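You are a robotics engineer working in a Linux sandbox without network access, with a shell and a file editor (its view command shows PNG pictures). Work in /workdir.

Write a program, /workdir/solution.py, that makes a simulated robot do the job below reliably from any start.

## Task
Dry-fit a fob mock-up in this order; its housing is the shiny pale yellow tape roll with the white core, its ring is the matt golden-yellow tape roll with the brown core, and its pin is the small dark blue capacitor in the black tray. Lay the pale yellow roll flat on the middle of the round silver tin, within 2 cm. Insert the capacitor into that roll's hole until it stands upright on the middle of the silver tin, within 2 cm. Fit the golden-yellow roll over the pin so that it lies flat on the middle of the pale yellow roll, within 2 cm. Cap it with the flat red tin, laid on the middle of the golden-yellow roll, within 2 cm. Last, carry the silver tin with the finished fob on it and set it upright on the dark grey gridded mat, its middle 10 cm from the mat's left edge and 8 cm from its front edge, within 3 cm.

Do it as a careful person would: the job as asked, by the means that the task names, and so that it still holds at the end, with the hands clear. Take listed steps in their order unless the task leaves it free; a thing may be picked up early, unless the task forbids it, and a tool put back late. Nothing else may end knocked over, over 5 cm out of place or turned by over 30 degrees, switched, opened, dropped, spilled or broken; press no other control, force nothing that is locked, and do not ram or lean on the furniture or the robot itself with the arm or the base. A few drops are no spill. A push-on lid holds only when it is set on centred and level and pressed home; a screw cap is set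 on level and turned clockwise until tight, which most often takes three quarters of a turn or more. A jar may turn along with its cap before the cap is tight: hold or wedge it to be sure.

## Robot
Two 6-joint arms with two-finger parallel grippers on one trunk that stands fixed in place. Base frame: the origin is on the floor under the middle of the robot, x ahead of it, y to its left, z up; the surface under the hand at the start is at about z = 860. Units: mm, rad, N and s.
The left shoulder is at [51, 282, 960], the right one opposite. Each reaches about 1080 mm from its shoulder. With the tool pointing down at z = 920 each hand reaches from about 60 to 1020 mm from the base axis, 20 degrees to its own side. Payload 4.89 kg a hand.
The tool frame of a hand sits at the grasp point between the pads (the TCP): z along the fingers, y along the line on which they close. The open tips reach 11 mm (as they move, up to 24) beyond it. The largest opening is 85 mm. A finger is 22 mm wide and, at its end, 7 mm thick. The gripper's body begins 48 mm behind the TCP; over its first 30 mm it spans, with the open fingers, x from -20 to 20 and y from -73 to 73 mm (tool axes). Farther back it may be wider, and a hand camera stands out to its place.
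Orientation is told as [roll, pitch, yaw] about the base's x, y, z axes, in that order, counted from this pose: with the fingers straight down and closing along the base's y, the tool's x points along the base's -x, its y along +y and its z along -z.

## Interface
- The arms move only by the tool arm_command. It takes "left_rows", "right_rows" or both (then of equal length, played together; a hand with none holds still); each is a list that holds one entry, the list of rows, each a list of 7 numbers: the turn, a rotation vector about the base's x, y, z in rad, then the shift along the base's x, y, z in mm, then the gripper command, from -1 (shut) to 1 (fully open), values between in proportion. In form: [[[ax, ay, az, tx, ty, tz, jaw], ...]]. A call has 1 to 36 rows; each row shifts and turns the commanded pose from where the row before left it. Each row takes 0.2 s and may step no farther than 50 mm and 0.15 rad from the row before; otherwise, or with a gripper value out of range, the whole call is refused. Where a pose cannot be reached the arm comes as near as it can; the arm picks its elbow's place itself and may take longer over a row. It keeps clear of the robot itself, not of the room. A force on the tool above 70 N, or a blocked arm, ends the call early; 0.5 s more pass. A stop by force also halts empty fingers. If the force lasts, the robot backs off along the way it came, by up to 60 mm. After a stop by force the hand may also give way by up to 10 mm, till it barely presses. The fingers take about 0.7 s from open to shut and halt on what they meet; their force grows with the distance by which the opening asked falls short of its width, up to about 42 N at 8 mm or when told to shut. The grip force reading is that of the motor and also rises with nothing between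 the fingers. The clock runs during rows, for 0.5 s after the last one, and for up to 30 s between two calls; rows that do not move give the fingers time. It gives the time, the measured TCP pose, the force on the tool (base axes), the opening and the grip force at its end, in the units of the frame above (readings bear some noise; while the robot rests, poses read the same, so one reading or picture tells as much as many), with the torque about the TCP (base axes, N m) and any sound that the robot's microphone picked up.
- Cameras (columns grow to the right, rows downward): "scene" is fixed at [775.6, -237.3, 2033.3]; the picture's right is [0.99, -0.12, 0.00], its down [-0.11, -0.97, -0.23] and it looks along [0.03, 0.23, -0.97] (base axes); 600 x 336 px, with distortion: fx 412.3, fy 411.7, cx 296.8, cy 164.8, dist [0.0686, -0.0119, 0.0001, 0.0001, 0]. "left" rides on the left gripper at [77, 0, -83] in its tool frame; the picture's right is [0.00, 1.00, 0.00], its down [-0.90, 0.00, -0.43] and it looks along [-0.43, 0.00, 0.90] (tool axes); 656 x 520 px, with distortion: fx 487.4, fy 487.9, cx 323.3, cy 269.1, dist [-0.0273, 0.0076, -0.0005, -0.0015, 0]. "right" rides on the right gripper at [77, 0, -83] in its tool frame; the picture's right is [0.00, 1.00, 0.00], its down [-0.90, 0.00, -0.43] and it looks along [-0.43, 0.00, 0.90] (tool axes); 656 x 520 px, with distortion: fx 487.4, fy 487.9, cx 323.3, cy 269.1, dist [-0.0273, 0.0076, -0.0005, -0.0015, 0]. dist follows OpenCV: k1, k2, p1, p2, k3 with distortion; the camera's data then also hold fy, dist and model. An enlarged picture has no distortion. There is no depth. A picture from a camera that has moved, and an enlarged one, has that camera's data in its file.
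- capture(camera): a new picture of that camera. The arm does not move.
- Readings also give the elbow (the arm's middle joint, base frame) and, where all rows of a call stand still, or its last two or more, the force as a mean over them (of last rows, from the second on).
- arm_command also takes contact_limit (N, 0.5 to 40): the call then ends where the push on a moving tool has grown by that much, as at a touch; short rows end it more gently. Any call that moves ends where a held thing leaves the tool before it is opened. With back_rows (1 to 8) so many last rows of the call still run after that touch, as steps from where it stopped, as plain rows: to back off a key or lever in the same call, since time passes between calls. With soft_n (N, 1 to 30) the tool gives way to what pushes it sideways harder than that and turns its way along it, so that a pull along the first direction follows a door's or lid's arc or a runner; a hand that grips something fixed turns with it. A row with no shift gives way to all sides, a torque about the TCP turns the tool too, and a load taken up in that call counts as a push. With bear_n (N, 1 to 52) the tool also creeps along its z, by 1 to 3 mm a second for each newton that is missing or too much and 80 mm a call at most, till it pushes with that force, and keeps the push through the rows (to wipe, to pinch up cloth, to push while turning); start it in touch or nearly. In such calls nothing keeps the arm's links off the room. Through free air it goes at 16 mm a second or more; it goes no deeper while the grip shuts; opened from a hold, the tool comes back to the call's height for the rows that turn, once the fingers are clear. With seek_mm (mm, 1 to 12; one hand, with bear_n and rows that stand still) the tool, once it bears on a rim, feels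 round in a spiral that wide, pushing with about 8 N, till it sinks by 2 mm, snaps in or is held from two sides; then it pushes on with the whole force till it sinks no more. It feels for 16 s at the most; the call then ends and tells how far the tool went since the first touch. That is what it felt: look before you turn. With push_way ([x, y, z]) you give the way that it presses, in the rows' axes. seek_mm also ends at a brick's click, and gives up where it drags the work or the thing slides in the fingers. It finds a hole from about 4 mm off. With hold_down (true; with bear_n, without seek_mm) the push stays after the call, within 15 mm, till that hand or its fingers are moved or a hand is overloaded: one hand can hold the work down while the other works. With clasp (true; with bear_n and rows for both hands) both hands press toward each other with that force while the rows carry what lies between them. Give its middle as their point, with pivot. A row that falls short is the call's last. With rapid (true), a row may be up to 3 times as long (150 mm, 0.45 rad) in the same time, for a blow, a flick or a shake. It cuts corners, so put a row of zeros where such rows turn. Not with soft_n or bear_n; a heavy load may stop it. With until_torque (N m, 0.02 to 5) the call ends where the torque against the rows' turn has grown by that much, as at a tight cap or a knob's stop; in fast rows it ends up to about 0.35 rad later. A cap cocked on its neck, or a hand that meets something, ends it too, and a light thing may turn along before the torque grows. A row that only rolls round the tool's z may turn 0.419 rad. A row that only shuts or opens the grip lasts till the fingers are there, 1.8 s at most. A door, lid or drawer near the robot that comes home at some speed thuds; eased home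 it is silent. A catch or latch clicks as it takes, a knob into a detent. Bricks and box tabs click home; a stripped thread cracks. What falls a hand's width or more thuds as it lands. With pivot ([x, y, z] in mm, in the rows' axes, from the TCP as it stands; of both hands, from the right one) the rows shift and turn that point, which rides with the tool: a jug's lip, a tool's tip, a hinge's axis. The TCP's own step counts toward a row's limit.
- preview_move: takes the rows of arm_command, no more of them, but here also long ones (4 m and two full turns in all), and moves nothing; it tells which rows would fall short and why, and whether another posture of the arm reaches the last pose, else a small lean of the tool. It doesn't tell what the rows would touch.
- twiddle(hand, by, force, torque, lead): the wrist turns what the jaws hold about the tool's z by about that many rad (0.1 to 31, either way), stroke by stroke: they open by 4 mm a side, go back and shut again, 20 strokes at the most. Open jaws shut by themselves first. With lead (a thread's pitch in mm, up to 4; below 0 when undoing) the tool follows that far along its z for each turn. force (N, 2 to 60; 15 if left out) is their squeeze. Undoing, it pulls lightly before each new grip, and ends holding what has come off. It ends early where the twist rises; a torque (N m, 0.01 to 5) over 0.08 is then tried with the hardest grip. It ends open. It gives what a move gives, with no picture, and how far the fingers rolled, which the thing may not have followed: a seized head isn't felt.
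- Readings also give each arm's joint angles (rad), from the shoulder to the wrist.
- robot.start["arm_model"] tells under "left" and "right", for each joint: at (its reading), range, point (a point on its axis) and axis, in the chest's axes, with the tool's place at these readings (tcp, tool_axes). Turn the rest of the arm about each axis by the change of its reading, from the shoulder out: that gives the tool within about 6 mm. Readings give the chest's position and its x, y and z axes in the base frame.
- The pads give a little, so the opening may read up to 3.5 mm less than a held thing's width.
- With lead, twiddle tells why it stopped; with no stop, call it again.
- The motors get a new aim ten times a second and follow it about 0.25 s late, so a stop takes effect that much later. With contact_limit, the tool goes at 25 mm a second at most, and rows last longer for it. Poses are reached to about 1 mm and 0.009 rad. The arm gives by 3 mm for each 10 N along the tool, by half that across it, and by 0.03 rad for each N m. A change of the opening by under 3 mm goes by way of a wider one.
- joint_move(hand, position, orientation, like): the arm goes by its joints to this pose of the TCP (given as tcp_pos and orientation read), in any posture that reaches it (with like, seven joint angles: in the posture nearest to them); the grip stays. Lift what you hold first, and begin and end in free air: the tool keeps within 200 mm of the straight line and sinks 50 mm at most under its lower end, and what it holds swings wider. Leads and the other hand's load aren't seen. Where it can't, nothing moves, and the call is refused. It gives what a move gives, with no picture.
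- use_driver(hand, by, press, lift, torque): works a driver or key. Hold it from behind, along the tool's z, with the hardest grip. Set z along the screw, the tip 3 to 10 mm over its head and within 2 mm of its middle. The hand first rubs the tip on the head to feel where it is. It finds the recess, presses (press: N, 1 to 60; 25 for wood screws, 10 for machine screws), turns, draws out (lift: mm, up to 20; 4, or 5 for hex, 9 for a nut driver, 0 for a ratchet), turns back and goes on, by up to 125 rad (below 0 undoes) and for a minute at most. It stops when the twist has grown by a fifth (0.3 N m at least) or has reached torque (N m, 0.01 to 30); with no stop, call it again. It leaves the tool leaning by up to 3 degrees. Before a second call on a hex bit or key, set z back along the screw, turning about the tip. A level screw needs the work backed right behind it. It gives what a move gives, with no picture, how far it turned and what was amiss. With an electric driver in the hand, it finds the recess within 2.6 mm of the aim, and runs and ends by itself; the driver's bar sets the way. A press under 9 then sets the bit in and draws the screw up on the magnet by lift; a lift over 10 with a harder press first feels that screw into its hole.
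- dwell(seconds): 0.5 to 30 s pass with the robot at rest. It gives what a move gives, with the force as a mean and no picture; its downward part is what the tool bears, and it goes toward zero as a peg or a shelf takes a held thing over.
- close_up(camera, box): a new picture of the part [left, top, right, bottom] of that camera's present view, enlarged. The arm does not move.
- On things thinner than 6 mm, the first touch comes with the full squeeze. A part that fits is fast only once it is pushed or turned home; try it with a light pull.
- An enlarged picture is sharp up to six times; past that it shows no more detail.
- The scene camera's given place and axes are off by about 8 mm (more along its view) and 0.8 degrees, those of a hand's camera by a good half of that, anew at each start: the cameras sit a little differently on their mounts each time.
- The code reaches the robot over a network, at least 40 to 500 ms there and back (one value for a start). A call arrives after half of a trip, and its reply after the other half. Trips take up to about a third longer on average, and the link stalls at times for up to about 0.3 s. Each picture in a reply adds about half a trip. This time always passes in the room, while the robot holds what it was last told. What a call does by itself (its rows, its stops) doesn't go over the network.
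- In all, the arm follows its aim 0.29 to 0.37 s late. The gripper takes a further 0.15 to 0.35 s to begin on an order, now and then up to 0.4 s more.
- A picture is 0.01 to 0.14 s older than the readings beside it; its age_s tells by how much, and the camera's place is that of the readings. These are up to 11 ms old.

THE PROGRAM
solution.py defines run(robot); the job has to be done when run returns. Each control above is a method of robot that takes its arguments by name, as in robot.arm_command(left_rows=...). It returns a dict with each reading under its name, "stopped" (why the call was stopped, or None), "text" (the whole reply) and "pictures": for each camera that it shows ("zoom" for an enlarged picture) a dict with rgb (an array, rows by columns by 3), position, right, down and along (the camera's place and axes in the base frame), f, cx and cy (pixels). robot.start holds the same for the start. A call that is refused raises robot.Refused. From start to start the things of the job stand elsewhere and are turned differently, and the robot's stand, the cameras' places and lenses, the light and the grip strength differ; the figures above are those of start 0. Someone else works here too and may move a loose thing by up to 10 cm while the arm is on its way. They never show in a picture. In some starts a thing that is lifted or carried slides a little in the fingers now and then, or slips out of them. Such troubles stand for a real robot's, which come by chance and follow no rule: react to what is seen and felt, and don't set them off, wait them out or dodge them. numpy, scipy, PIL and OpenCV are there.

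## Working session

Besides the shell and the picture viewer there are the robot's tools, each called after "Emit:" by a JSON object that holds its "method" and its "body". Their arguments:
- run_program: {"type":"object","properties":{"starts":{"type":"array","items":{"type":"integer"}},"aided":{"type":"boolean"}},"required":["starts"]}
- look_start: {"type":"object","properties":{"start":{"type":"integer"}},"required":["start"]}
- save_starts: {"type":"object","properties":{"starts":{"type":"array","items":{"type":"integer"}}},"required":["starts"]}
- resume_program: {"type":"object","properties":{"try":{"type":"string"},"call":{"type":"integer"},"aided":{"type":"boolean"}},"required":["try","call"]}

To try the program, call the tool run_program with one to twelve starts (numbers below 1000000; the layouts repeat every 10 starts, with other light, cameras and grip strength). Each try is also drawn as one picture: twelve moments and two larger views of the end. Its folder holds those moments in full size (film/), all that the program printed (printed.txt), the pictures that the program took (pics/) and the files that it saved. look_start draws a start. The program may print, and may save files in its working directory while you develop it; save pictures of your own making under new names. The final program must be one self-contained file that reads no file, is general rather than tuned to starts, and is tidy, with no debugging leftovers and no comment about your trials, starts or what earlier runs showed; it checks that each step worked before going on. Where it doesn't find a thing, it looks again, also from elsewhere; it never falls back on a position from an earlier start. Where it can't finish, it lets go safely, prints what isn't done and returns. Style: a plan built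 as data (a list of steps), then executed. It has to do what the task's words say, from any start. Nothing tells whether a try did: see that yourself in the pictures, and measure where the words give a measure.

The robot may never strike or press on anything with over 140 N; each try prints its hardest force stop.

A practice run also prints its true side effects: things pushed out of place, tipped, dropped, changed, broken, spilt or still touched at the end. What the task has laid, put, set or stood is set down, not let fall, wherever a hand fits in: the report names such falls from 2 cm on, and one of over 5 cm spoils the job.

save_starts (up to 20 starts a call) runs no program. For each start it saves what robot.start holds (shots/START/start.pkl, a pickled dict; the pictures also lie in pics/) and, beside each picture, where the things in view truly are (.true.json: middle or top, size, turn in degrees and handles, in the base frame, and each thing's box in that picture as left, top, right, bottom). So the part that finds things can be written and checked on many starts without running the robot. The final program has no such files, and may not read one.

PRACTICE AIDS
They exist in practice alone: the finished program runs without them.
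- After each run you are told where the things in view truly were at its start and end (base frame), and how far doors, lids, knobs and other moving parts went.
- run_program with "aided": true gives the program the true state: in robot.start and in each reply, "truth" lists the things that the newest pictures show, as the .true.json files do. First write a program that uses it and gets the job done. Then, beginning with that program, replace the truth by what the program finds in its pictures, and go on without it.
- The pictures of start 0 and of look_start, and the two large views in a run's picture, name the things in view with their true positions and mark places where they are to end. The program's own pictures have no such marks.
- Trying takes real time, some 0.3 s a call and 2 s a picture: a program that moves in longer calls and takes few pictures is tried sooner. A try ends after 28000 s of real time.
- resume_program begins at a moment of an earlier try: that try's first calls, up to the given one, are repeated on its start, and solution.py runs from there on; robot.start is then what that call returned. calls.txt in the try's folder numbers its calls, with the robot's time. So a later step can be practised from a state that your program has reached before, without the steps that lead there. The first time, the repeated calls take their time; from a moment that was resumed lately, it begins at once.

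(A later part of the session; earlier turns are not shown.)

View /tmp/m.png

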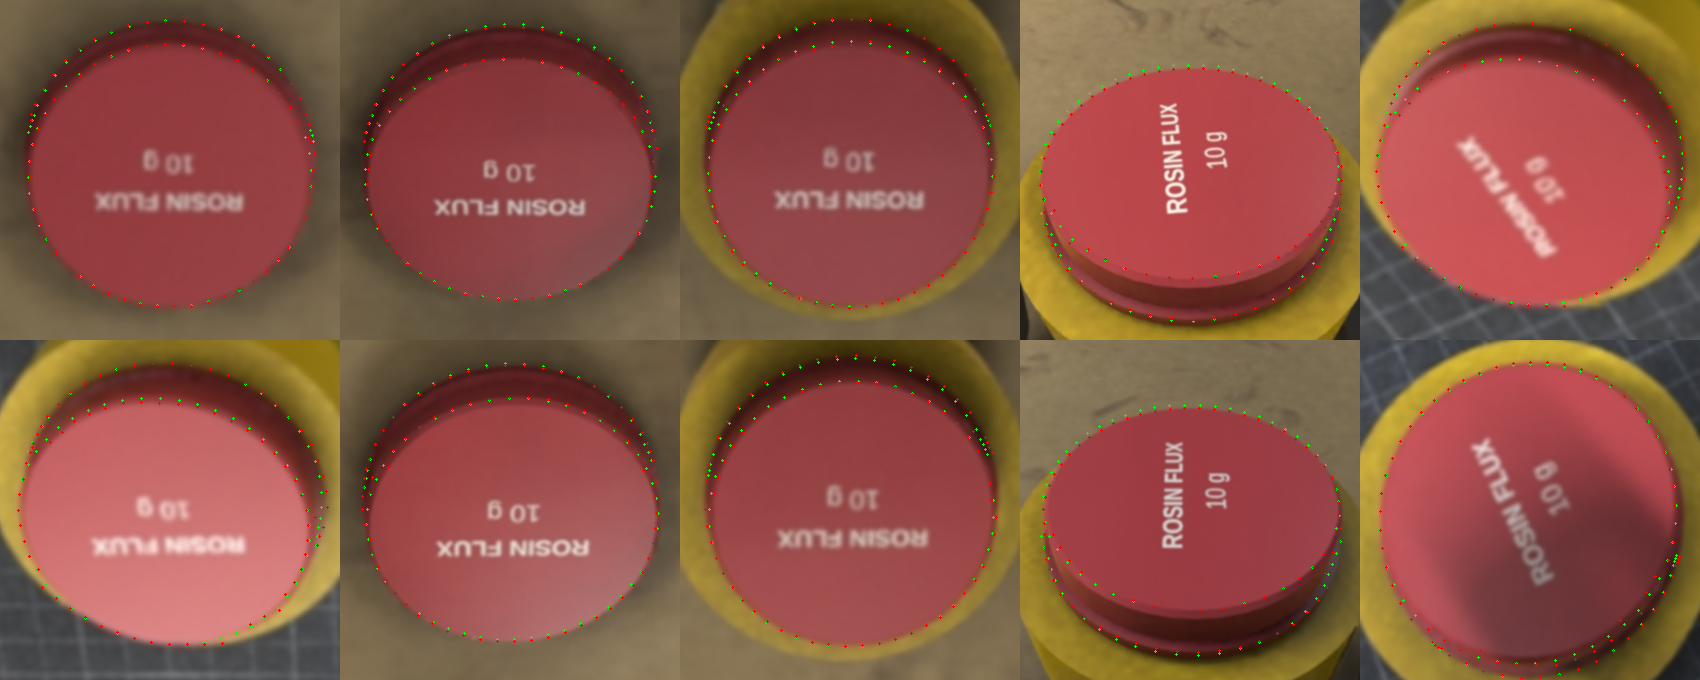

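```bash
cd /workdir && wc -l src/*.py && cat src/a_view.py src/b_find.py
```

```text
  261 src/a_view.py
  227 src/b_find.py
  192 src/c_bench.py
  211 src/d_arm.py
  341 src/e_job.py
 1232 total
"""Dry-fit the fob mock-up on the silver tin, then carry the tin to the gridded mat.

Each hand camera is first calibrated on the marks of the bench top. The five round things are
then located by fitting their edges, and the steps of PLAN are done in order. Every step is
checked in a new picture; after a mishap the robot looks around and takes up the first step
that does not hold. Lengths are in mm; a tool pose is (x, y, z, roll, pitch, yaw).
"""
import itertools
from typing import Callable, NamedTuple

import cv2
import numpy as np
from scipy.optimize import least_squares
from scipy.spatial.transform import Rotation

BENCH = 860.0
UP = np.array([0.0, 0.0, 1.0])
FULL_OPENING = 85.0


class Trouble(Exception):
    """Something did not go as intended."""


class Shape(NamedTuple):
    """A round thing: the radius and height of its body, and the radii of its top and its core."""
    words: str
    radius: float
    height: float
    disc: float
    core: float = 0.0


SHAPES = {
    "silver": Shape("silver tin", 29.9, 23.0, 27.7),
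    "pale": Shape("pale yellow roll", 29.0, 20.0, 29.0, 19.4),
    "pin": Shape("capacitor", 7.7, 25.0, 6.4),
    "gold": Shape("golden-yellow roll", 31.0, 19.0, 31.0, 20.3),
    "red": Shape("red tin", 24.0, 9.8, 22.9),
}


class Pose(NamedTuple):
    """Where a round thing is: its middle and its axis."""
    middle: np.ndarray
    axis: np.ndarray = UP

    @property
    def tilt(self):
        return np.degrees(np.arccos(np.clip(self.axis[2], -1, 1)))

    def carried(self, tool, new_tool):
        """The pose after the hand that holds the thing has gone from one tool pose to another."""
        turn = tool_axes(new_tool) @ tool_axes(tool).T
        return Pose(new_tool[:3] + turn @ (self.middle - tool[:3]), turn @ self.axis)


# ---------------------------------------------------------------------------- geometry

def unit(v):
    return v / np.maximum(np.linalg.norm(v, axis=-1, keepdims=True), 1e-9)


def ramp(x, zero, one):
    return np.clip((x - zero) / (one - zero), 0, 1)


def apart(a, b):
    """The level distance between two points."""
    return np.linalg.norm(a[..., :2] - b[..., :2], axis=-1)


def heading(yaw):
    return np.array([np.cos(yaw), np.sin(yaw), 0.0])


def shifted(tool, shift):
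    return tool + np.r_[shift, 0, 0, 0]


def tool_axes(tool):
    """The tool's x, y and z axes as columns."""
    return Rotation.from_euler("xyz", tool[..., 3:]).as_matrix() * [-1, 1, -1]


def tip_reach(width):
    """How far the finger tips stand beyond the TCP at this opening."""
    return np.interp(width, [0, 15, 30, 48, 60, 72, 85], [24.1, 24.2, 23.5, 21.3, 18.9, 15.6, 10.9])


def skin(name, pose, pitch):
    """Points all over the outside of a thing."""
    _, radius, height, _, core = SHAPES[name]
    across = unit(np.cross(pose.axis, [0.6, 0.7, 0.4]))
    angle = np.arange(0, 2 * np.pi, pitch / radius)[:, None]
    ring = np.cos(angle) * across + np.sin(angle) * np.cross(pose.axis, across)
    rings = [(r, h) for r in np.arange(radius, max(core - 3, 0), -pitch) for h in (-height / 2, height / 2)]
    rings += [(radius, h) for h in np.arange(-height / 2, height / 2, pitch)]
    return np.concatenate([pose.middle + ring * r + pose.axis * h for r, h in rings])


# ---------------------------------------------------------------------------- cameras

def chroma(rgb):
    """Log brightness, and log red and log blue against green."""
    log = np.log(rgb + 6.0)
    return np.stack([log[..., 1], log[..., 0] - log[..., 1], log[..., 2] - log[..., 1]], -1)


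def sample(image, pixels):
    """The image's values at these rows of pixels; NaN outside it."""
    return cv2.remap(image, pixels.astype(np.float32), None, cv2.INTER_LINEAR, borderValue=(np.nan,) * 4)


def peak_offset(before, peak, after):
    return np.clip(0.5 * (after - before) / np.maximum(2 * peak - before - after, 1e-9), -1, 1)


class View:
    """An undistorted picture of a hand camera, with the camera's place."""

    def __init__(self, picture, tool, width, mount, bench):
        self.lens = np.array([[picture["f"], 0, picture["cx"]],
                              [0, picture.get("fy", picture["f"]), picture["cy"]], [0, 0, 1]])
        rgb = np.asarray(picture["rgb"], np.float32)
        maps = cv2.initUndistortRectifyMap(self.lens, np.array(picture.get("dist", [0] * 5), float),
                                           None, self.lens, rgb.shape[1::-1], cv2.CV_32FC1)
        rgb = cv2.remap(rgb, *maps, cv2.INTER_CUBIC, borderMode=cv2.BORDER_REPLICATE)
        self.rgb = cv2.GaussianBlur(rgb.clip(0, 255), (0, 0), 0.9)
        self.told_place = np.array(picture["position"], float)
        self.told_turn = Rotation.from_matrix(np.array([picture[k] for k in ("right", "down", "along")]).T)
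        self.tool, self.width = tool, width
        self.prepare(mount, bench)

    def remount(self, mount):
        """Apply the mount's error: a shift and a turn in the camera's own axes."""
        self.place = self.told_place + self.told_turn.apply(mount[:3])
        self.axes = (self.told_turn * Rotation.from_rotvec(mount[3:])).as_matrix()

    def prepare(self, mount, bench):
        """Apply a calibration: the mount's error and the bench's colour, against which colours are told."""
        self.remount(mount)
        self.colour = (chroma(self.rgb) - bench).astype(np.float32)
        self.blank_out(self.fingers())

    def fingers(self):
        """The corners of each finger's pad and knuckle."""
        tip, half = tip_reach(self.width), self.width / 2
        pad = [(0, 1), (8, 1), (17, -15), (28, -45), (0, -38)]
        knuckle = [(2, -38), (28, -45), (45, -70), (-4, -60)]
        parts = [[(x, side * (half + y), tip + z) for x in (-12, 12) for y, z in part]
                 for side in (1, -1) for part in (pad, knuckle)]
        return [self.tool[:3] + part @ tool_axes(self.tool).T for part in parts]

    def blank_out(self, bodies):
        """Ignore just those pixels that these bodies (each a set of points) cover."""
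        self.hidden, self.likes = np.zeros(self.rgb.shape[:2], np.uint8), {}
        for points in bodies:
            cv2.fillConvexPoly(self.hidden, cv2.convexHull(self.project(points).round().astype(np.int32)), 1)

    def project(self, points):
        p = (points - self.place) @ (self.axes @ self.lens.T)
        return p[..., :2] / np.maximum(p[..., 2:], 1.0)

    def shows(self, point, margin=0.0):
        """Whether the point is in the picture, with this much (mm) around it."""
        pixel, edge = self.project(point), margin / self.pixel_size(point)
        return (pixel > edge).all() and (pixel + edge < self.rgb.shape[1::-1]).all()

    def pixel_size(self, point):
        return np.linalg.norm(point - self.place) / self.lens[0, 0]

    def at_height(self, pixels, z):
        """The points at height z that these pixels show."""
        rays = np.insert(pixels, 2, 1, axis=-1) @ np.linalg.inv(self.lens).T @ self.axes.T
        return self.place + rays * (z - self.place[2]) / np.minimum(rays[..., 2:], -1e-3)

    def flatten(self, image, z, corner, shape, pitch):
        """The image as it would lie on the level plane at z: rows along x, columns along y."""
        plane = np.column_stack([[0, pitch, 0], [pitch, 0, 0], [*corner, z] - self.place])
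        return cv2.warpPerspective(image, self.lens @ self.axes.T @ plane, shape[::-1],
                                   flags=cv2.INTER_LINEAR | cv2.WARP_INVERSE_MAP)

    def likeness(self, name):
        """How much each pixel looks like the thing's top, and like its wall; NaN where blanked out."""
        if name not in self.likes:
            light, red, blue = cv2.split(self.colour)
            if name in ("pale", "gold"):
                hue = (red + 0.07 * light) * (1 if name == "gold" else -1)
                top = wall = ramp(blue, -0.1, -0.3) * ramp(abs(red), 0.3, 0.2) * ramp(hue, -0.04, 0.01).clip(0.2)
            elif name == "red":
                top = wall = ramp(red, 0.12, 0.3) * ramp(blue, 0.05, 0.18)
            else:
                top = wall = ramp(blue - red, 0.1, 0.25) * ramp(blue - red, 0.9, 0.7) * ramp(light, -0.45, -0.1)
            if name == "pin":
                wall = ramp(blue, 0.36, 0.56) * ramp(light, -0.2, -0.6)
            self.likes[name] = np.dstack([top, wall])
            self.likes[name][self.hidden > 0] = np.nan
        return self.likes[name]

    def bare(self):
        """Where the bare bench top shows."""
        light, red, blue = cv2.split(cv2.blur(self.colour, (3, 3)))
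        return (np.hypot(red, blue) < 0.13) & (light > -0.7) & (self.hidden == 0)


def bench_colour(views):
    """The commonest warm colour of these views."""
    colours = np.concatenate([chroma(cv2.blur(v.rgb, (7, 7))[::6, ::6]).reshape(-1, 3) for v in views])
    warmth = colours[:, 1] - colours[:, 2]
    mode = np.median(colours[warmth >= np.median(warmth)], 0)
    for reach in (0.2, 0.1, 0.06):
        mode = np.median(colours[np.hypot(*(colours - mode)[:, 1:].T) < reach], 0)
    return mode


def match_marks(views, search):
    """Pixels of two views that show the same scuff on the bench: (view, pixels, view, pixels)."""
    corner, shape, half = (400.0, -750.0), (600, 1500), 20
    flats, pairs, far = [], [], half + search
    for view in views:
        bare = cv2.morphologyEx(view.bare().astype(np.float32), cv2.MORPH_CLOSE, np.ones((5, 5)))
        seen = np.float32(view.flatten(cv2.erode(bare, np.ones((13, 13))), BENCH, corner, shape, 1.0) > 0.99)
        grey = view.flatten(np.log(view.rgb.mean(2) + 6), BENCH, corner, shape, 1.0) * seen
        fine, coarse = (cv2.GaussianBlur(grey, (0, 0), s) / (cv2.GaussianBlur(seen, (0, 0), s) + 1e-6)
                        for s in (0.8, 4.0))
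        flats.append((view, (fine - coarse).clip(-0.08, 0.08) * seen, cv2.blur(seen, (2 * half + 1,) * 2)))
    for (view_a, a, seen_a), (view_b, b, seen_b) in itertools.combinations(flats, 2):
        found = []
        for r, c in np.argwhere(np.minimum(seen_a, seen_b)[far:-far:20, far:-far:20] > 0.97) * 20 + far:
            score = cv2.matchTemplate(b[r - far:r + far + 1, c - far:c + far + 1],
                                      a[r - half:r + half + 1, c - half:c + half + 1], cv2.TM_CCOEFF_NORMED)
            u, v = np.unravel_index(score.argmax(), score.shape)
            if score[u, v] > 0.55 and min(u, v) > 0 and max(u, v) < 2 * search:
                du, dv = peak_offset(*score[u - 1:u + 2, v]), peak_offset(*score[u, v - 1:v + 2])
                found.append([[r, c, 0], [r + u + du - search, c + v + dv - search, 0]])
        if found:
            points = np.array(found) + [*corner, BENCH]
            pairs.append((view_a, view_a.project(points[:, 0]), view_b, view_b.project(points[:, 1])))
    return pairs


def find_mount(views):
    """How the camera sits on its mount, from overlapping views of the bench; None if unsure."""
    mount, spread = np.zeros(6), np.array([5, 5, 9, 0.01, 0.01, 0.01])

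    def misfit(trial):
        for view in views:
            view.remount(trial)
        return np.concatenate([(a.at_height(in_a, BENCH) - b.at_height(in_b, BENCH))[:, :2]
                               for a, in_a, b, in_b in pairs])

    for search, scales in ((42, (8.0, 2.0)), (6, (0.5,))):
        pairs = match_marks(views, search)
        if not pairs:
            return None
        for scale in scales:
            mount = least_squares(lambda m: np.r_[misfit(m).ravel(), 0.3 * scale * m / spread], mount,
                                  x_scale=spread, loss="cauchy", f_scale=scale).x
        agree = np.linalg.norm(misfit(mount), axis=1) < 1.0
    return mount if agree.sum() >= 40 and agree.mean() > 0.6 else None


# ---------------------------------------------------------------------------- finding the round things

class Fit(NamedTuple):
    """A pose, with the shares of its edges and of its colours that the pictures bear out."""
    pose: Pose
    edges: float = 0.0
    colours: float = 0.0

    @property
    def merit(self):
        return 2 * self.edges + self.colours

    @property
    def good(self):
        return self.edges > 0.55 and self.colours > 0.35 and self.merit > 2.0


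def facing_axes(view, middles, axes):
    """For each pose, as rows: the radius toward the camera, the radius across, the axis toward it."""
    eye = view.place - middles
    axes = axes * np.where((eye * axes).sum(-1, keepdims=True) < 0, -1, 1)
    across = unit(np.cross(axes, eye + 1e-3))
    return np.stack([np.cross(across, axes), across, axes], -2)


def polar(spots):
    """Points in facing_axes, from (radius, angle from the camera's side, height over the middle)."""
    radius, angle, height = np.reshape(spots, (-1, 3)).T
    return np.stack([radius * np.cos(angle), radius * np.sin(angle), height], -1)


def resemblance(view, name, middles, axes, unseen_weight=1.0):
    """For each pose, up to 1 where it covers the thing's colours and has none of them around it."""
    _, radius, height, disc, core = SHAPES[name]
    gap, top = min(2.5, radius / 5), height / 2
    low = top if name == "silver" else -top - gap  # the tin's wall only mirrors the bench
    circle = np.linspace(-np.pi, np.pi, 16, endpoint=False) + 0.2
    groups = [[(r, a, top) for r in (max(core + gap, radius / 2), disc - gap) for a in circle],
              [(radius, a, h) for h in (gap - top, 0, top - gap) for a in np.linspace(-1, 1, 5)],
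              [(radius + gap, a, low if abs(a) < 1.5 else top + gap / 2) for a in circle]
              + [(radius + gap, a, h) for a in (-1.5, 1.5) for h in (low / 2, top / 2)],
              [(core - gap if core else disc + 0.6 * gap, a, top) for a in circle]]
    points = middles[:, None] + polar(sum(groups, [])) @ facing_axes(view, middles, axes)
    face, wall, around, border = np.split(sample(view.likeness(name), view.project(points)),
                                          np.cumsum([len(g) for g in groups[:-1]]), axis=1)

    def mean(values, unseen):
        return np.average(np.nan_to_num(values, nan=unseen), 1, np.where(np.isnan(values), unseen_weight, 1))

    facing = (unit(view.place - middles) * axes).sum(-1)
    on_face, face_area = mean(face[..., 0], 0.5), np.abs(facing) * np.pi * radius ** 2
    wall_area = np.sqrt(1.0001 - facing ** 2) * 2 * radius * height * (name != "silver")
    if core:
        on_face -= mean(border[..., 0], 0.15)
    if name == "pin":  # its white top in a blue rim is surer than its glossy wall
        on_face += 0.3 * (mean(border[..., 1], 0.5) - 1) - mean(border[..., 0], 0.15)
        on_face = np.where(facing > 0, on_face, mean(face[..., 1], 0.5))
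        face_area *= np.where(facing > 0, 4, 1)
    inside = (on_face * face_area + mean(wall[..., 1], 0.5) * wall_area) / (face_area + wall_area)
    return inside - mean(around[..., 1], 0.2)


def rough_poses(views, name, source, patch):
    """Likely poses for a patch of the thing's colour in the source view, by a narrowing random search."""
    _, radius, height, _, _ = SHAPES[name]
    random, count, kept = np.random.default_rng(0), 1800, 12
    axes = unit(random.normal(size=(count, 3)))
    axes[:count if name == "silver" else count // 3] = UP
    loose = name != "silver"
    along = random.choice([0, height / 2], (count, 1)) * axes
    z = (BENCH + np.abs(axes[:, 2]) * height / 2 + np.hypot(*axes[:, :2].T) * radius
         + random.choice([0, 0, 3, 10, 21, 42, 62], count) * loose)
    pixels = patch[random.integers(len(patch), size=(count, 5))].mean(1)
    middles = source.at_height(pixels, z[:, None] + along[:, 2:]) - along

    def scores():
        return sum(resemblance(view, name, middles, axes) for view in views)

    best = scores().reshape(kept, -1).argmax(1) + np.arange(0, count, count // kept)
    for step in (0.3, 0.3, 0.2, 0.2, 0.12, 0.08, 0.05):
        jitter = random.normal(size=(3, 30, kept, 3)) * step
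        jitter[:, 0] = 0
        shifts = jitter[0] * radius / 2 + jitter[1, ..., :1] * 20 * unit(middles[best] - source.place)
        middles = (middles[best] + shifts * [1, 1, loose]).reshape(-1, 3)
        axes = unit(axes[best] + jitter[2] * (axes[best, 2:] < 1)).reshape(-1, 3)
        score = scores()
        best = score.reshape(-1, kept).argmax(0) * kept + np.arange(kept)
    return [Pose(middles[i], axes[i]) for i in (max(group, key=score.item) for group in best.reshape(3, -1))]


def outlines(view, name, pose):
    """The thing's visible edges, each with its colour on the left, and whether top or wall colour ends there."""
    _, radius, height, disc, core = SHAPES[name]
    toward, _, axis = facing_axes(view, *pose)
    eye, top = view.place - pose.middle, height / 2
    side = np.arccos(min(0.98, radius / max(eye @ toward, 1)))

    def arc(r, start, end, h):
        return np.linspace([r, start, h], [r, end, h], 2 * max(2, round(abs(end - start) * 8)) + 1)[1::2]

    if name == "silver":
        return [(arc(r, 0, 2 * np.pi, top), (0.3, 0)) for r in (radius, disc)]
    if name == "pin" and axis @ pose.axis > 0 and eye @ axis > top + 0.1 * np.linalg.norm(eye):
        edges = [(arc(disc, 0, 2 * np.pi, top), (1, 0))]
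    elif name == "pin":
        edges = [(arc(radius, side, 2 * np.pi - side, top), (0, 1))]
    else:
        edges = [(arc(disc, side, 2 * np.pi - side, top), (0, 1)), (arc(disc, -side, side, top), (0, -0.25))]
    if core and eye @ axis > top + 0.25 * np.linalg.norm(eye):
        edges.append((arc(core, 2 * np.pi, 0, top), (1, 0)))
    if side > 0.4:
        edges.append((arc(radius, -side, side, -top), (0, 1)))
        line = np.linspace([radius, side, -0.8 * top], [radius, side, 0.8 * top], 2 + round(4 * height / radius))
        edges += [(line, (0, 1)), (line * [1, -1, -1], (0, 1))]
    return edges


class Edges:
    """The strongest steps in colour that a view shows across a pose's edges, within reach (mm) of them."""

    def __init__(self, view, name, pose, reach):
        edges, axes = outlines(view, name, pose), facing_axes(view, *pose)
        arms = [polar(edge) @ axes for edge, _ in edges]
        ends = np.concatenate([np.tile(end, (len(edge), 1)) for edge, end in edges])
        curves = [view.project(pose.middle + arm) for arm in arms]
        here = np.concatenate(curves)
        normals = unit(np.concatenate([np.gradient(c, axis=0) for c in curves])[:, ::-1] * [-1, 1])
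        reach = int(np.clip(reach / view.pixel_size(pose.middle), 2, 40))
        steps = np.arange(-reach - 4, reach + 5)
        lines = here[:, None] + normals[:, None] * steps[:, None]
        rgb, like = sample(view.rgb, lines), sample(view.likeness(name), lines)
        seen = np.isfinite(like[:, reach + 1:reach + 8]).all((1, 2))
        slope = np.nan_to_num(np.linalg.norm(rgb[:, 4:-2] - rgb[:, 2:-4], axis=-1))
        leaving = (np.nan_to_num(like[:, :-6] - like[:, 6:]).clip(0, 1) * ends[:, None]).sum(-1)
        peaks = slope[:, 1:-1] >= np.maximum(slope[:, :-2], slope[:, 2:]).clip(4)
        merit = (np.sqrt(slope) * (0.3 + leaving))[:, 1:-1] * peaks * np.exp(-0.5 * (steps[4:-4] / reach) ** 2)
        rows, best = np.arange(len(here)), merit.argmax(1) + 1
        shift = steps[best + 3] + peak_offset(*(slope[rows, best + k] for k in (-1, 0, 1)))
        self.view, self.count, self.clear = view, len(here), merit.any(1)[seen]
        self.arms, self.pixels = np.concatenate(arms)[seen], (here + normals * shift[:, None])[seen]
        self.normals = normals[seen] / max(1.0, 0.3 / view.pixel_size(pose.middle))

    def misfit(self, middle, turn):
        return ((self.view.project(middle + self.arms @ turn.T) - self.pixels) * self.normals).sum(1)


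def fit_pose(views, name, pose, freedom=5):
    """Fit the thing's edges from this pose on. Freedom: 2 only sideways, 3 also in height, 5 also in tilt."""
    widest = min(4.0, SHAPES[name].radius / 3)
    freedom = 2 if name == "silver" else freedom

    def misfit(trial):
        turn = Rotation.from_rotvec(trial[3:] @ tilts / 30).as_matrix()
        return [e.misfit(pose.middle + trial[:3], turn) for e in edges]

    for reach in (widest, widest * 0.6, 1.2, 0.7):
        edges, tilts = [Edges(v, name, pose, reach) for v in views], facing_axes(views[0], *pose)[:2]
        clear, change = np.concatenate([e.clear for e in edges]), np.zeros(5)
        if clear.sum() < 12:
            return Fit(pose)
        errors = np.concatenate(misfit(change))
        slopes = np.stack([np.concatenate(misfit(0.01 * d)) - errors for d in np.eye(5)[:freedom]], 1) / 0.01
        damping = np.diag([0.001, 0.001, 0.003, 0.03, 0.03][:freedom]) * reach ** 2
        for scale in np.geomspace(3 * reach, 0.7, 8):
            weighted = slopes.T * clear / (1 + ((errors + slopes @ change[:freedom]) / scale) ** 2) ** 2
            change[:freedom] = -np.linalg.solve(weighted @ slopes + damping, weighted @ errors)
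        left = misfit(change)
        pose = Pose(pose.middle + change[:3], Rotation.from_rotvec(change[3:] @ tilts / 30).apply(pose.axis))
    least_seen = 0.2 if freedom == 2 else 0.5
    shares = np.array([[(e.clear & (np.abs(errors) < 1.3)).sum() / max(len(errors), least_seen * e.count),
                        resemblance(e.view, name, pose.middle[None], pose.axis[None], 0.02)[0]]
                       for e, errors in zip(edges, left)])
    weights = [1e-6 + (share[0] * len(e.clear) / e.count) ** 2 for e, share in zip(edges, shares)]
    return Fit(pose if name == "pin" or pose.axis[2] > 0 else Pose(pose.middle, -pose.axis),
               *np.average(shares, 0, weights))


def search(views, name, allowed):
    """The best fit for the thing among the patches of its colour, at a place for which allowed is true."""
    _, radius, height, _, _ = SHAPES[name]
    best = Fit(None)
    for view, channel in itertools.product(views, (0, 1) if name == "pin" else (0,)):
        mask = cv2.morphologyEx(np.uint8(view.likeness(name)[..., channel] > 0.55), cv2.MORPH_OPEN, np.ones((3, 3)))
        for patch in cv2.findContours(mask, cv2.RETR_LIST, cv2.CHAIN_APPROX_NONE)[0]:
            spot = view.at_height(patch[:, 0].mean(0), BENCH + height)
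            size = cv2.contourArea(cv2.convexHull(patch)) * (view.pixel_size(spot) / radius) ** 2
            if cv2.contourArea(patch, True) > 0 or not 0.5 < size < 40 or not allowed(spot):
                continue
            if best.merit > 2.6 and apart(view.at_height(patch[:, 0].mean(0), best.pose.middle[2]),
                                          best.pose.middle) < 15:
                continue
            seeing = sorted((v for v in views if v.shows(spot)), key=lambda v: (v is not view, v.pixel_size(spot)))
            for pose in rough_poses(seeing[:3], name, view, patch[:, 0]):
                fit = fit_pose(seeing[:4], name, pose)
                if fit.merit > best.merit and fit.pose.middle[2] > BENCH and allowed(fit.pose.middle):
                    best = fit
    return best


def locate(view, name, pose):
    """Where the thing is, provided that it rests as in this pose, only shifted sideways; else None."""
    def rests_alike(fit):
        rise, lean = fit.pose.middle[2] - pose.middle[2], fit.pose.axis @ pose.axis
        return abs(rise) < (9 if name == "pin" else 4) and lean > np.cos(np.radians(20 if name == "pin" else 10))

    found = fit_pose([view], name, pose)
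    if not (found.good and rests_alike(found)):
        found = search([view], name, lambda point: apart(point, pose.middle) < 150)
    if not (found.good and rests_alike(found)):
        return None
    middle = view.at_height(view.project(found.pose.middle), pose.middle[2])
    return fit_pose([view], name, Pose(middle, pose.axis), 2).pose


def locate_held(view, name, pose, freedom=5):
    """The best fit for a thing between the fingers, which may have slid a little from this pose."""
    view.blank_out([])
    ahead, across, _ = tool_axes(view.tool).T
    best = Fit(pose)
    for tilt, forth, down in itertools.product((0, 0.25, -0.25)[:freedom - 2], (0, 4, -4), (0, 4, 8, -4)):
        if best.edges < 0.8 or not best.good:
            guess = Pose(pose.middle + forth * unit(ahead * [1, 1, 0]) - down * UP,
                         Rotation.from_rotvec(tilt * across).apply(pose.axis))
            best = max(best, fit_pose([view], name, guess, freedom), key=lambda fit: fit.merit)
    return best
```

```bash
cd /workdir && cat src/c_bench.py src/d_arm.py
```

```text
# ---------------------------------------------------------------------------- the map of the bench

MAP_CORNER, MAP_SHAPE, MAP_PITCH = np.array([350.0, -700.0]), (400, 700), 2.0
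MAP_CELLS = MAP_CORNER + MAP_PITCH * np.moveaxis(np.indices(MAP_SHAPE), 0, -1)
MAT_THICKNESS, TRAY_SIZE, TRAY_HEIGHT, CLUTTER_HEIGHT = 2.0, np.array([110.0, 150.0]), 22.0, 60.0
STACKED = {"silver": BENCH, "pale": BENCH + 23, "pin": BENCH + 23, "gold": BENCH + 43, "red": BENCH + 62}


class Frame(NamedTuple):
    """A place and a turn on the bench."""
    origin: np.ndarray
    yaw: float

    def local(self, points):
        return (points[..., :2] - self.origin) @ Rotation.from_euler("z", self.yaw).as_matrix()[:2, :2]

    def point(self, ahead, left, z):
        return np.r_[self.origin, z] + ahead * heading(self.yaw) + left * heading(self.yaw + np.pi / 2)


def on_map(grid, points):
    cells = np.clip(np.rint((points[..., :2] - MAP_CORNER) / MAP_PITCH).astype(int), 0, np.array(MAP_SHAPE) - 1)
    return grid[cells[..., 0], cells[..., 1]]


def spread(grid, margin):
    """Each cell's greatest value within this distance."""
    size = 2 * round(margin / MAP_PITCH) + 1
    return cv2.dilate(np.float32(grid), cv2.getStructuringElement(cv2.MORPH_ELLIPSE, (size, size)))


def mosaic(views, feature, z):
    """The mean of a feature over the views that show each map cell at height z; 0 where none does."""
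    total = sum(v.flatten(np.float32(np.dstack([feature(v) * (v.hidden == 0), v.hidden == 0])),
                          z, MAP_CORNER, MAP_SHAPE, MAP_PITCH) for v in views)
    return total[..., 0] / np.maximum(total[..., 1], 0.5)


def dark_grey(view):
    light, red, blue = cv2.split(cv2.medianBlur(view.colour, 5))
    return (blue - red > 0.28) & (blue - red < 0.7) & (light < -0.1)


def gridded(view):
    lines = cv2.morphologyEx(view.colour[..., 0], cv2.MORPH_TOPHAT, np.ones((7, 7))).clip(0, 0.15)
    return dark_grey(view) * ramp(cv2.blur(lines, (25, 25)), 0.015, 0.035)


def best_frame(layers, yaws):
    """Where features best fill their regions (each a test of local x and y): the mean share and the frame."""
    offsets = MAP_PITCH * (np.moveaxis(np.indices((151, 151)), 0, -1) - 75)
    found = []
    for yaw in np.radians(yaws):
        regions = [np.float32(test(*np.moveaxis(Frame(np.zeros(2), yaw).local(offsets), -1, 0))) for _, test in layers]
        share = np.mean([cv2.filter2D(layer[0], -1, r / r.sum(), borderType=cv2.BORDER_CONSTANT)
                         for layer, r in zip(layers, regions)], 0)
        found.append((share.max(), Frame(MAP_CELLS[np.unravel_index(share.argmax(), MAP_SHAPE)], yaw)))
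    return max(found, key=lambda f: f[0])


def find_mat(views):
    """The mat's front left corner, with x along its left edge; None if it isn't seen."""
    grid, bare = mosaic(views, gridded, BENCH + MAT_THICKNESS), mosaic(views, View.bare, BENCH)
    grey = mosaic(views, dark_grey, BENCH + MAT_THICKNESS)
    share, corner = best_frame([
        (grid, lambda x, y: (x > 0) & (x < 70) & (y < 0) & (y > -130)),
        (grey, lambda x, y: (x > 0) & (x < 70) & (y < 0) & (y > -130) & ((x < 12) | (y > -12))),
        (bare, lambda x, y: (x > -12) & (x < 70) & (y < 12) & (y > -130) & ((x < 0) | (y > 0))),
    ], np.arange(-40, 41, 2))
    return corner if share > 0.82 else None


def find_tray(views):
    """The middle of the black tray; None if it isn't seen."""
    def beyond(x, y):
        return np.maximum(abs(x) - TRAY_SIZE[0] / 2, abs(y) - TRAY_SIZE[1] / 2)

    dark = mosaic(views, dark_grey, BENCH + TRAY_HEIGHT)
    other = mosaic(views, lambda v: ~dark_grey(v), BENCH + TRAY_HEIGHT)
    share, middle = best_frame([(dark, lambda x, y: abs(beyond(x, y) + 12) < 12),
                                (other, lambda x, y: abs(beyond(x, y) - 8) < 8)], np.arange(-90, 90, 5))
    return middle if share > 0.85 else None


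def upright(name, foot):
    return Pose(foot + SHAPES[name].height / 2 * UP)


def settled(views, name, pose):
    """A pose that is nearly upright is taken to be upright."""
    if pose.tilt > (12 if name == "pin" else 5):
        return pose
    return fit_pose([v for v in views if v.shows(pose.middle)] or views, name, Pose(pose.middle), 3).pose


class Bench:
    """What is known to lie where."""

    def __init__(self):
        self.poses, self.mat, self.tray = {}, None, None
        self.bare = np.zeros(MAP_SHAPE, bool)
        self.top = np.zeros(MAP_SHAPE, np.uint8)
        self.clutter = np.zeros(MAP_SHAPE, np.uint8)

    def note_fixtures(self, views):
        """Map the mat, the tray, the bench top and the blue mat with its clutter."""
        self.mat, self.tray = find_mat(views) or self.mat, find_tray(views) or self.tray
        self.bare |= cv2.medianBlur(mosaic(views, View.bare, BENCH), 5) > 0.6
        blue = mosaic(views, lambda v: (v.colour[..., 1] < -0.5) & (v.colour[..., 2] > 0.35), BENCH) > 0.6
        for region, cells in ((self.top, self.bare), (self.clutter, blue)):
            points = cv2.findNonZero(cv2.morphologyEx(np.uint8(cells), cv2.MORPH_OPEN, np.ones((11, 11))) | region)
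            if points is not None:
                cv2.fillConvexPoly(region, cv2.convexHull(points), 1)

    def note_things(self, views):
        """Bring the poses up to date with these views; a thing that isn't where it was is forgotten."""
        before, self.poses, unsure = self.poses, {}, {}
        for name in SHAPES:
            fit = search(views, name, self.may_hold_thing)
            if fit.merit > 2.5:
                self.poses[name] = settled(views, name, fit.pose)
            else:
                unsure[name] = fit
        for name, fit in reversed(unsure.items()):
            pose = self.hidden_pose(name, before.get(name))
            if not pose and not fit.good:
                for view in views:
                    view.blank_out(view.fingers() + [skin(*other, 4.0) for other in self.poses.items()])
                fit = search(views, name, self.may_hold_thing)
            if not pose and name in before and not any(v.shows(before[name].middle, 45) for v in views):
                pose = before[name]
            if pose or fit.good:
                self.poses[name] = pose or settled(views, name, fit.pose)

    def hidden_pose(self, name, last):
        """Where an unseen thing must be, to judge by those that rest on it; None if nothing tells."""
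        height = SHAPES[name].height
        for other, pose in self.poses.items():
            if last and apart(pose.middle, last.middle) < 22 and self.foot(other) > last.middle[2] + height / 2 - 3:
                return last
        upper = {"silver": "pale", "pale": "gold", "gold": "red", "pin": "red" if last else None}.get(name)
        if upper in self.poses and self.poses[upper].tilt < 1 and abs(self.foot(upper) - STACKED[upper]) < 4:
            return upright(name, np.r_[self.poses[upper].middle[:2], self.foot(upper) - STACKED[upper] + STACKED[name]])
        return None

    def on_mat(self, points, margin=0.0):
        ahead, left = np.moveaxis(self.mat.local(points), -1, 0)
        return (ahead > -margin) & (left < margin)

    def may_hold_thing(self, point):
        return bool(on_map(self.top, point) or self.mat and self.on_mat(point))

    def foot(self, name):
        return skin(name, self.poses[name], 4.0)[:, 2].min()

    def riders(self, name):
        """The things that lie on this one or over it, the topmost first."""
        middle = self.poses[name].middle
        return sorted((other for other, pose in self.poses.items() if pose.middle[2] > middle[2] + 4
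                       and apart(pose.middle, middle) < SHAPES[name].radius + SHAPES[other].radius - 6),
                      key=lambda other: -self.poses[other].middle[2])

    def heights(self, without):
        """How high each cell is taken up, leaving out the named things."""
        heights = np.where(cv2.erode(self.clutter, np.ones((21, 21))), BENCH + CLUTTER_HEIGHT, BENCH).astype(np.float32)
        if self.mat:
            heights += MAT_THICKNESS * self.on_mat(MAP_CELLS)
        if self.tray:
            beyond = (np.abs(self.tray.local(MAP_CELLS)) - TRAY_SIZE / 2).max(-1)
            heights += np.select([beyond < -9, beyond < 2], [4.0, TRAY_HEIGHT])
        for name in self.poses.keys() - set(without):
            points = skin(name, self.poses[name], 1.2)
            cells = tuple(on_map(index, points) for index in np.indices(MAP_SHAPE))
            np.maximum.at(heights, cells, points[:, 2])
        return heights

    def free_spot(self, name):
        """A place near the thing, on the bare bench, that has room around it and that both arms reach."""
        free = self.bare & (self.heights([]) <= BENCH)
        room = cv2.distanceTransform(np.uint8(free), cv2.DIST_L2, 5) * MAP_PITCH
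        reach = np.maximum(*(apart(MAP_CELLS, SHOULDER * [1, side, 1]) for side in (1, -1)))
        merit = room.clip(0, 65) - 0.05 * apart(MAP_CELLS, self.poses[name].middle) - (reach - 830).clip(0)
        return np.r_[MAP_CELLS[np.unravel_index(merit.argmax(), MAP_SHAPE)], BENCH]

    def shift(self, name, by):
        """Note that the thing has been shifted, along with whatever it is stacked with."""
        middle = self.poses[name].middle
        for other, pose in self.poses.items():
            if other == name or (apart(pose.middle, middle) < 22 and np.linalg.norm(by) > 3):
                self.poses[other] = Pose(pose.middle + by, pose.axis)


# ---------------------------------------------------------------------------- arms and the room they need

SHOULDER = np.array([60.0, 420.0, 960.0])  # where the left arm's first two axes meet
HOVER = 60.0
HAND_BODY = np.array(
    list(itertools.product((-20, 0, 20), np.linspace(-73, 73, 11), (-48, -63, -78)))
    + list(itertools.product((55, 77, 100), (-22, 0, 22), (-70, -88, -106)))
    + [(40 * np.cos(a), 40 * np.sin(a), z) for a in np.arange(12) * np.pi / 6 for z in range(-80, -250, -20)])


def finger_points(width, opening):
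    """Points, in the tool's axes, of the room that the fingers sweep between these two openings."""
    return np.array([(x, side * y, tip_reach(width) - back) for side in (1, -1) for x in np.linspace(-11, 11, 6)
                     for back, thick in ((0, 7), (8, 11), (15, 15), (30, 21), (45, 26))
                     for y in np.linspace(width / 2 + 3, opening / 2 + thick, 4)])


def strain(side, tools):
    """For each tool pose: by how much the arm is short of full stretch, and its wrist clear of the bench."""
    axes = tool_axes(tools)
    ahead, along = -axes[..., 0], axes[..., 2]
    wrist = tools[:, :3] - 242 * along - SHOULDER * [1, side, 1]
    azimuth = np.arctan2(wrist[:, 1], wrist[:, 0]) + side * np.arcsin(133.3 / np.hypot(*wrist[:, :2].T).clip(134))
    out = np.stack([np.cos(azimuth), np.sin(azimuth), 0 * azimuth], -1)
    link = unit(np.cross(along, np.cross(UP, out)))
    forearm = wrist - 100 * link
    twist = np.arccos((link * ahead).sum(1).clip(-1, 1))
    spare = 806 - np.hypot((forearm * out).sum(1), forearm[:, 2])
    return (np.where((twist < 2.9) & (abs(tools[:, 5] - azimuth) < 2.8), spare, -1),
            forearm[:, 2] + SHOULDER[2] - BENCH - 90)


class Room:
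    """The room that there is over a map of heights."""

    def __init__(self, heights):
        self.heights = {margin: spread(heights, margin) for margin in (2, 6, 14)}

    def gaps(self, tools, points, floor=BENCH):
        """For each side margin and tool pose: how far these points of the tool are above all else."""
        points = tools[:, None, :3] + points @ tool_axes(tools).swapaxes(1, 2)
        return [(points[..., 2] - on_map(h, points).clip(floor)).min(1) for h in self.heights.values()]

    def awkwardness(self, side, tools, width, opening):
        """A cost for bringing the hand straight down into each tool pose; infinite where it can't be."""
        tight, near, wide = self.gaps(tools, finger_points(width, opening))
        body = self.gaps(tools, HAND_BODY)[-1]
        spare, wrist = strain(side, tools)
        spare = np.minimum(spare, strain(side, shifted(tools, HOVER * UP))[0])
        cost = 30 * (near < 1) + 10 * (wide < 1) + 10 * (ramp(body, 10, 0) + ramp(spare, 20, 0) + ramp(wrist, 25, 0))
        return np.where((tight > 1) & (body > 1) & (spare > 0) & (wrist > 0), cost, np.inf)

    def arch(self, side, tools, points, floor, stride):
        """A path through these tool poses, raised so that the tool's points keep clear of all else."""
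        path = np.concatenate([np.linspace(a, b, 2 + int(max(apart(a, b) / stride, abs(a - b)[3:].sum() / 0.12)))
                               for a, b in zip(tools, tools[1:])])
        needed = path[:, 2] + np.maximum(15 - self.gaps(path, points, floor)[-1], -strain(side, path)[1]).clip(0)
        index = np.arange(len(path))
        path[:, 2] = (needed - 0.5 * stride * (abs(index[:, None] - index) - 1).clip(0)).max(1)
        return path


class Arm:
    """One arm with its gripper and its camera. Every move starts from the measured pose."""

    def __init__(self, robot, name):
        self.robot, self.name, self.side = robot, name, 1 if name == "left" else -1
        self.home = np.array([430.0, 400.0 * self.side, BENCH + 240, 0, 0, 0])
        self.opening, self.holding = FULL_OPENING, False
        self.mount, self.bench_colour = np.zeros(6), np.zeros(3)
        self.read(robot.start)

    def read(self, reply):
        self.tool = np.r_[reply[self.name + "_tcp_pos"], reply[self.name + "_orientation"]]
        self.width = reply[self.name + "_gripper_width"]

    def follow(self, path, stride=48.0, **options):
        """Go through these tool poses; returns why the arm was stopped, or None."""
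        poses = [self.tool]
        for tool in path:
            change = tool - poses[-1]
            count = 1 + int(max(np.linalg.norm(change[:3]) / stride, np.abs(change[3:]).sum() / 0.14))
            poses += list(np.linspace(poses[-1], tool, count + 1)[1:])
        poses = np.array(poses)
        turns = Rotation.from_euler("xyz", poses[:, 3:])
        jaw = np.full(len(poses) - 1, 2 * self.opening / FULL_OPENING - 1)
        rows = np.c_[(turns[1:] * turns[:-1].inv()).as_rotvec(), np.diff(poses[:, :3], axis=0), jaw].tolist()
        for first in range(0, len(rows), 36):
            reply = self.robot.arm_command(**{self.name + "_rows": [rows[first:first + 36]]}, **options)
            self.read(reply)
            if reply["stopped"]:
                return reply["stopped"]
        return None

    def go(self, path, stride=48.0, **options):
        stopped = self.follow(path, stride, **options)
        if stopped:
            raise Trouble(f"the {self.name} arm was stopped: {stopped}")

    def descend(self, tool):
        """Feel the way down to this tool pose and take up what the arm falls short of it."""
        self.go([tool], 5.0, contact_limit=6)
        for _ in range(2):
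            if abs(self.tool[2] - tool[2]) > 0.5 or apart(self.tool, tool) > 1.3:
                self.go([tool], 5.0, contact_limit=6)

    def rise(self, height):
        self.follow([shifted(self.tool, height * UP)], 15.0)

    def grip(self, opening):
        self.opening = min(opening, FULL_OPENING)
        self.follow([self.tool])

    def look(self):
        picture = self.robot.capture(camera=self.name)["pictures"][self.name]
        return View(picture, self.tool, self.width, self.mount, self.bench_colour)

    def calibrate(self, views):
        """Calibrate the camera from these views of it, and correct them; returns whether that worked."""
        self.bench_colour = bench_colour(views)
        for view in views:
            view.prepare(np.zeros(6), self.bench_colour)
        mount = find_mount(views)
        self.mount = self.mount if mount is None else mount
        for view in views:
            view.prepare(self.mount, self.bench_colour)
        return mount is not None


# ---------------------------------------------------------------------------- choosing grips and routes

class Grip(NamedTuple):
    cost: float
    arm: Arm
    tool: np.ndarray
    width: float
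    opening: float


def tool_at(tips, width, lean, yaw):
    """The tool pose that puts the middle of the finger tips at this point."""
    return np.r_[tips + tip_reach(width) * (np.sin(lean) * heading(yaw) + np.cos(lean) * UP), 0, lean, yaw]


def holds_on(name, pose):
    """Ways to hold the thing, whatever is around it: (width, tool pose, cost)."""
    width = 2 * (SHAPES[name].disc if name == "red" else SHAPES[name].radius)
    if name == "silver":  # from the side, under the fob that rides on it
        for lean, yaw in itertools.product(np.radians((66, 60, 54)), np.radians(range(-150, 151, 6))):
            tips = pose.middle + (2 + 11 * np.sin(lean) - SHAPES[name].height / 2) * UP - 8 * heading(yaw)
            yield width, tool_at(tips, width, lean, yaw), -150 * lean
        return
    yaws = np.radians(range(-120, 121, 15))
    if pose.tilt > 1:
        yaws = (np.arctan2(pose.axis[1], pose.axis[0]) + np.array([np.pi, 0])) % (2 * np.pi) - np.pi
    # How far the tips pass the middle: the capacitor is held high, to go into the hole, the red tin by its lid.
    deepest = {"pin": 3.0 if pose.tilt > 1 else -4.5, "red": -0.2}.get(name, 6.0)
    for yaw, lean, short in itertools.product(yaws, np.radians(range(-36, 70, 6)), (0, 2.5)):
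        backward = np.sin(lean) * heading(yaw) + np.cos(lean) * UP
        askew = np.sqrt(max(0, 1 - (backward @ pose.axis) ** 2))
        depth = deepest - short - (0 if name == "pin" else 5 * askew)
        if (pose.tilt > 1 or lean <= 0) and (name != "red" or depth > -2.8):
            yield (width, tool_at(pose.middle - depth * backward, width, lean, yaw),
                   80 * askew + 15 * abs(lean) + 6 * abs(yaw) + 15 * short)
    if name == "pin" and pose.tilt > 70:  # by its ends, if it lies against something
        for yaw in (yaws + 1.5 * np.pi) % (2 * np.pi) - np.pi:
            yield 29.0, tool_at(pose.middle + 2 * pose.axis - 5 * UP, 29.0, 0, yaw), 200


def grips(arms, room, name, pose):
    """The grips on the thing that have room and are in reach, the best first."""
    found = []
    for width, holds in itertools.groupby(holds_on(name, pose), key=lambda hold: hold[0]):
        _, tools, costs = map(np.array, zip(*holds))
        for arm, (play, extra) in itertools.product(arms, ((25, 0), (8, 100 if name == "silver" else 25))):
            opening = min(width + play, FULL_OPENING)
            total = costs + extra + room.awkwardness(arm.side, tools, width, opening) + apart(arm.tool, tools) / 100
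            found += [Grip(cost, arm, tool, width, opening) for cost, tool in zip(total, tools) if cost < np.inf]
    return sorted(found, key=lambda grip: grip.cost)


def route(room, grip, name, held, target, via):
    """A path that brings the held thing over its target, and the tool pose that sets it down; or None."""
    lying = target.tilt > 45
    own_axis = held.axis
    if name != "pin" and held.tilt > 45 and held.axis @ tool_axes(grip.tool)[:, 2] > 0:
        own_axis = -held.axis
    wanted = unit(own_axis * [1, 1, 0]) if lying else UP
    righting = Rotation.from_rotvec(unit(np.cross(own_axis, wanted)) * np.arccos(np.clip(own_axis @ wanted, -1, 1)))
    swings = np.radians(range(-180, 180, 5))
    turns = Rotation.from_rotvec(swings[:, None] * UP) * righting
    tools = np.c_[target.middle + turns.apply(grip.tool[:3] - held.middle),
                  (turns * Rotation.from_euler("xyz", grip.tool[3:])).as_euler("xyz")]
    sink = 8 if name == "pin" and target.middle[2] > STACKED["pin"] else 0  # the fingers stop on the roll
    costs = (room.awkwardness(grip.arm.side, shifted(tools, sink * UP), grip.width, release(name, grip))
             + 6 * abs(swings) + 100 * lying * (1 - turns.apply(own_axis) @ target.axis))
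    load = (skin(name, held, 8.0) - grip.tool[:3]) @ tool_axes(grip.tool)
    points = np.concatenate([load, finger_points(grip.width, grip.width), HAND_BODY])
    for tool in tools[np.argsort(costs)][:min(5, np.isfinite(costs).sum())]:
        corners = [grip.tool] + [shifted(tool, point - target.middle) for point in via] + [tool]
        path = room.arch(grip.arm.side, corners, points, BENCH + (5 if name == "silver" else 20), 20.0)
        if (strain(grip.arm.side, path)[0] > 0).all():
            return path, tool
    return None


def release(name, grip):
    """The opening with which the thing is let go."""
    return min(grip.width + {"pin": 6, "silver": 25}.get(name, 16), FULL_OPENING)
```

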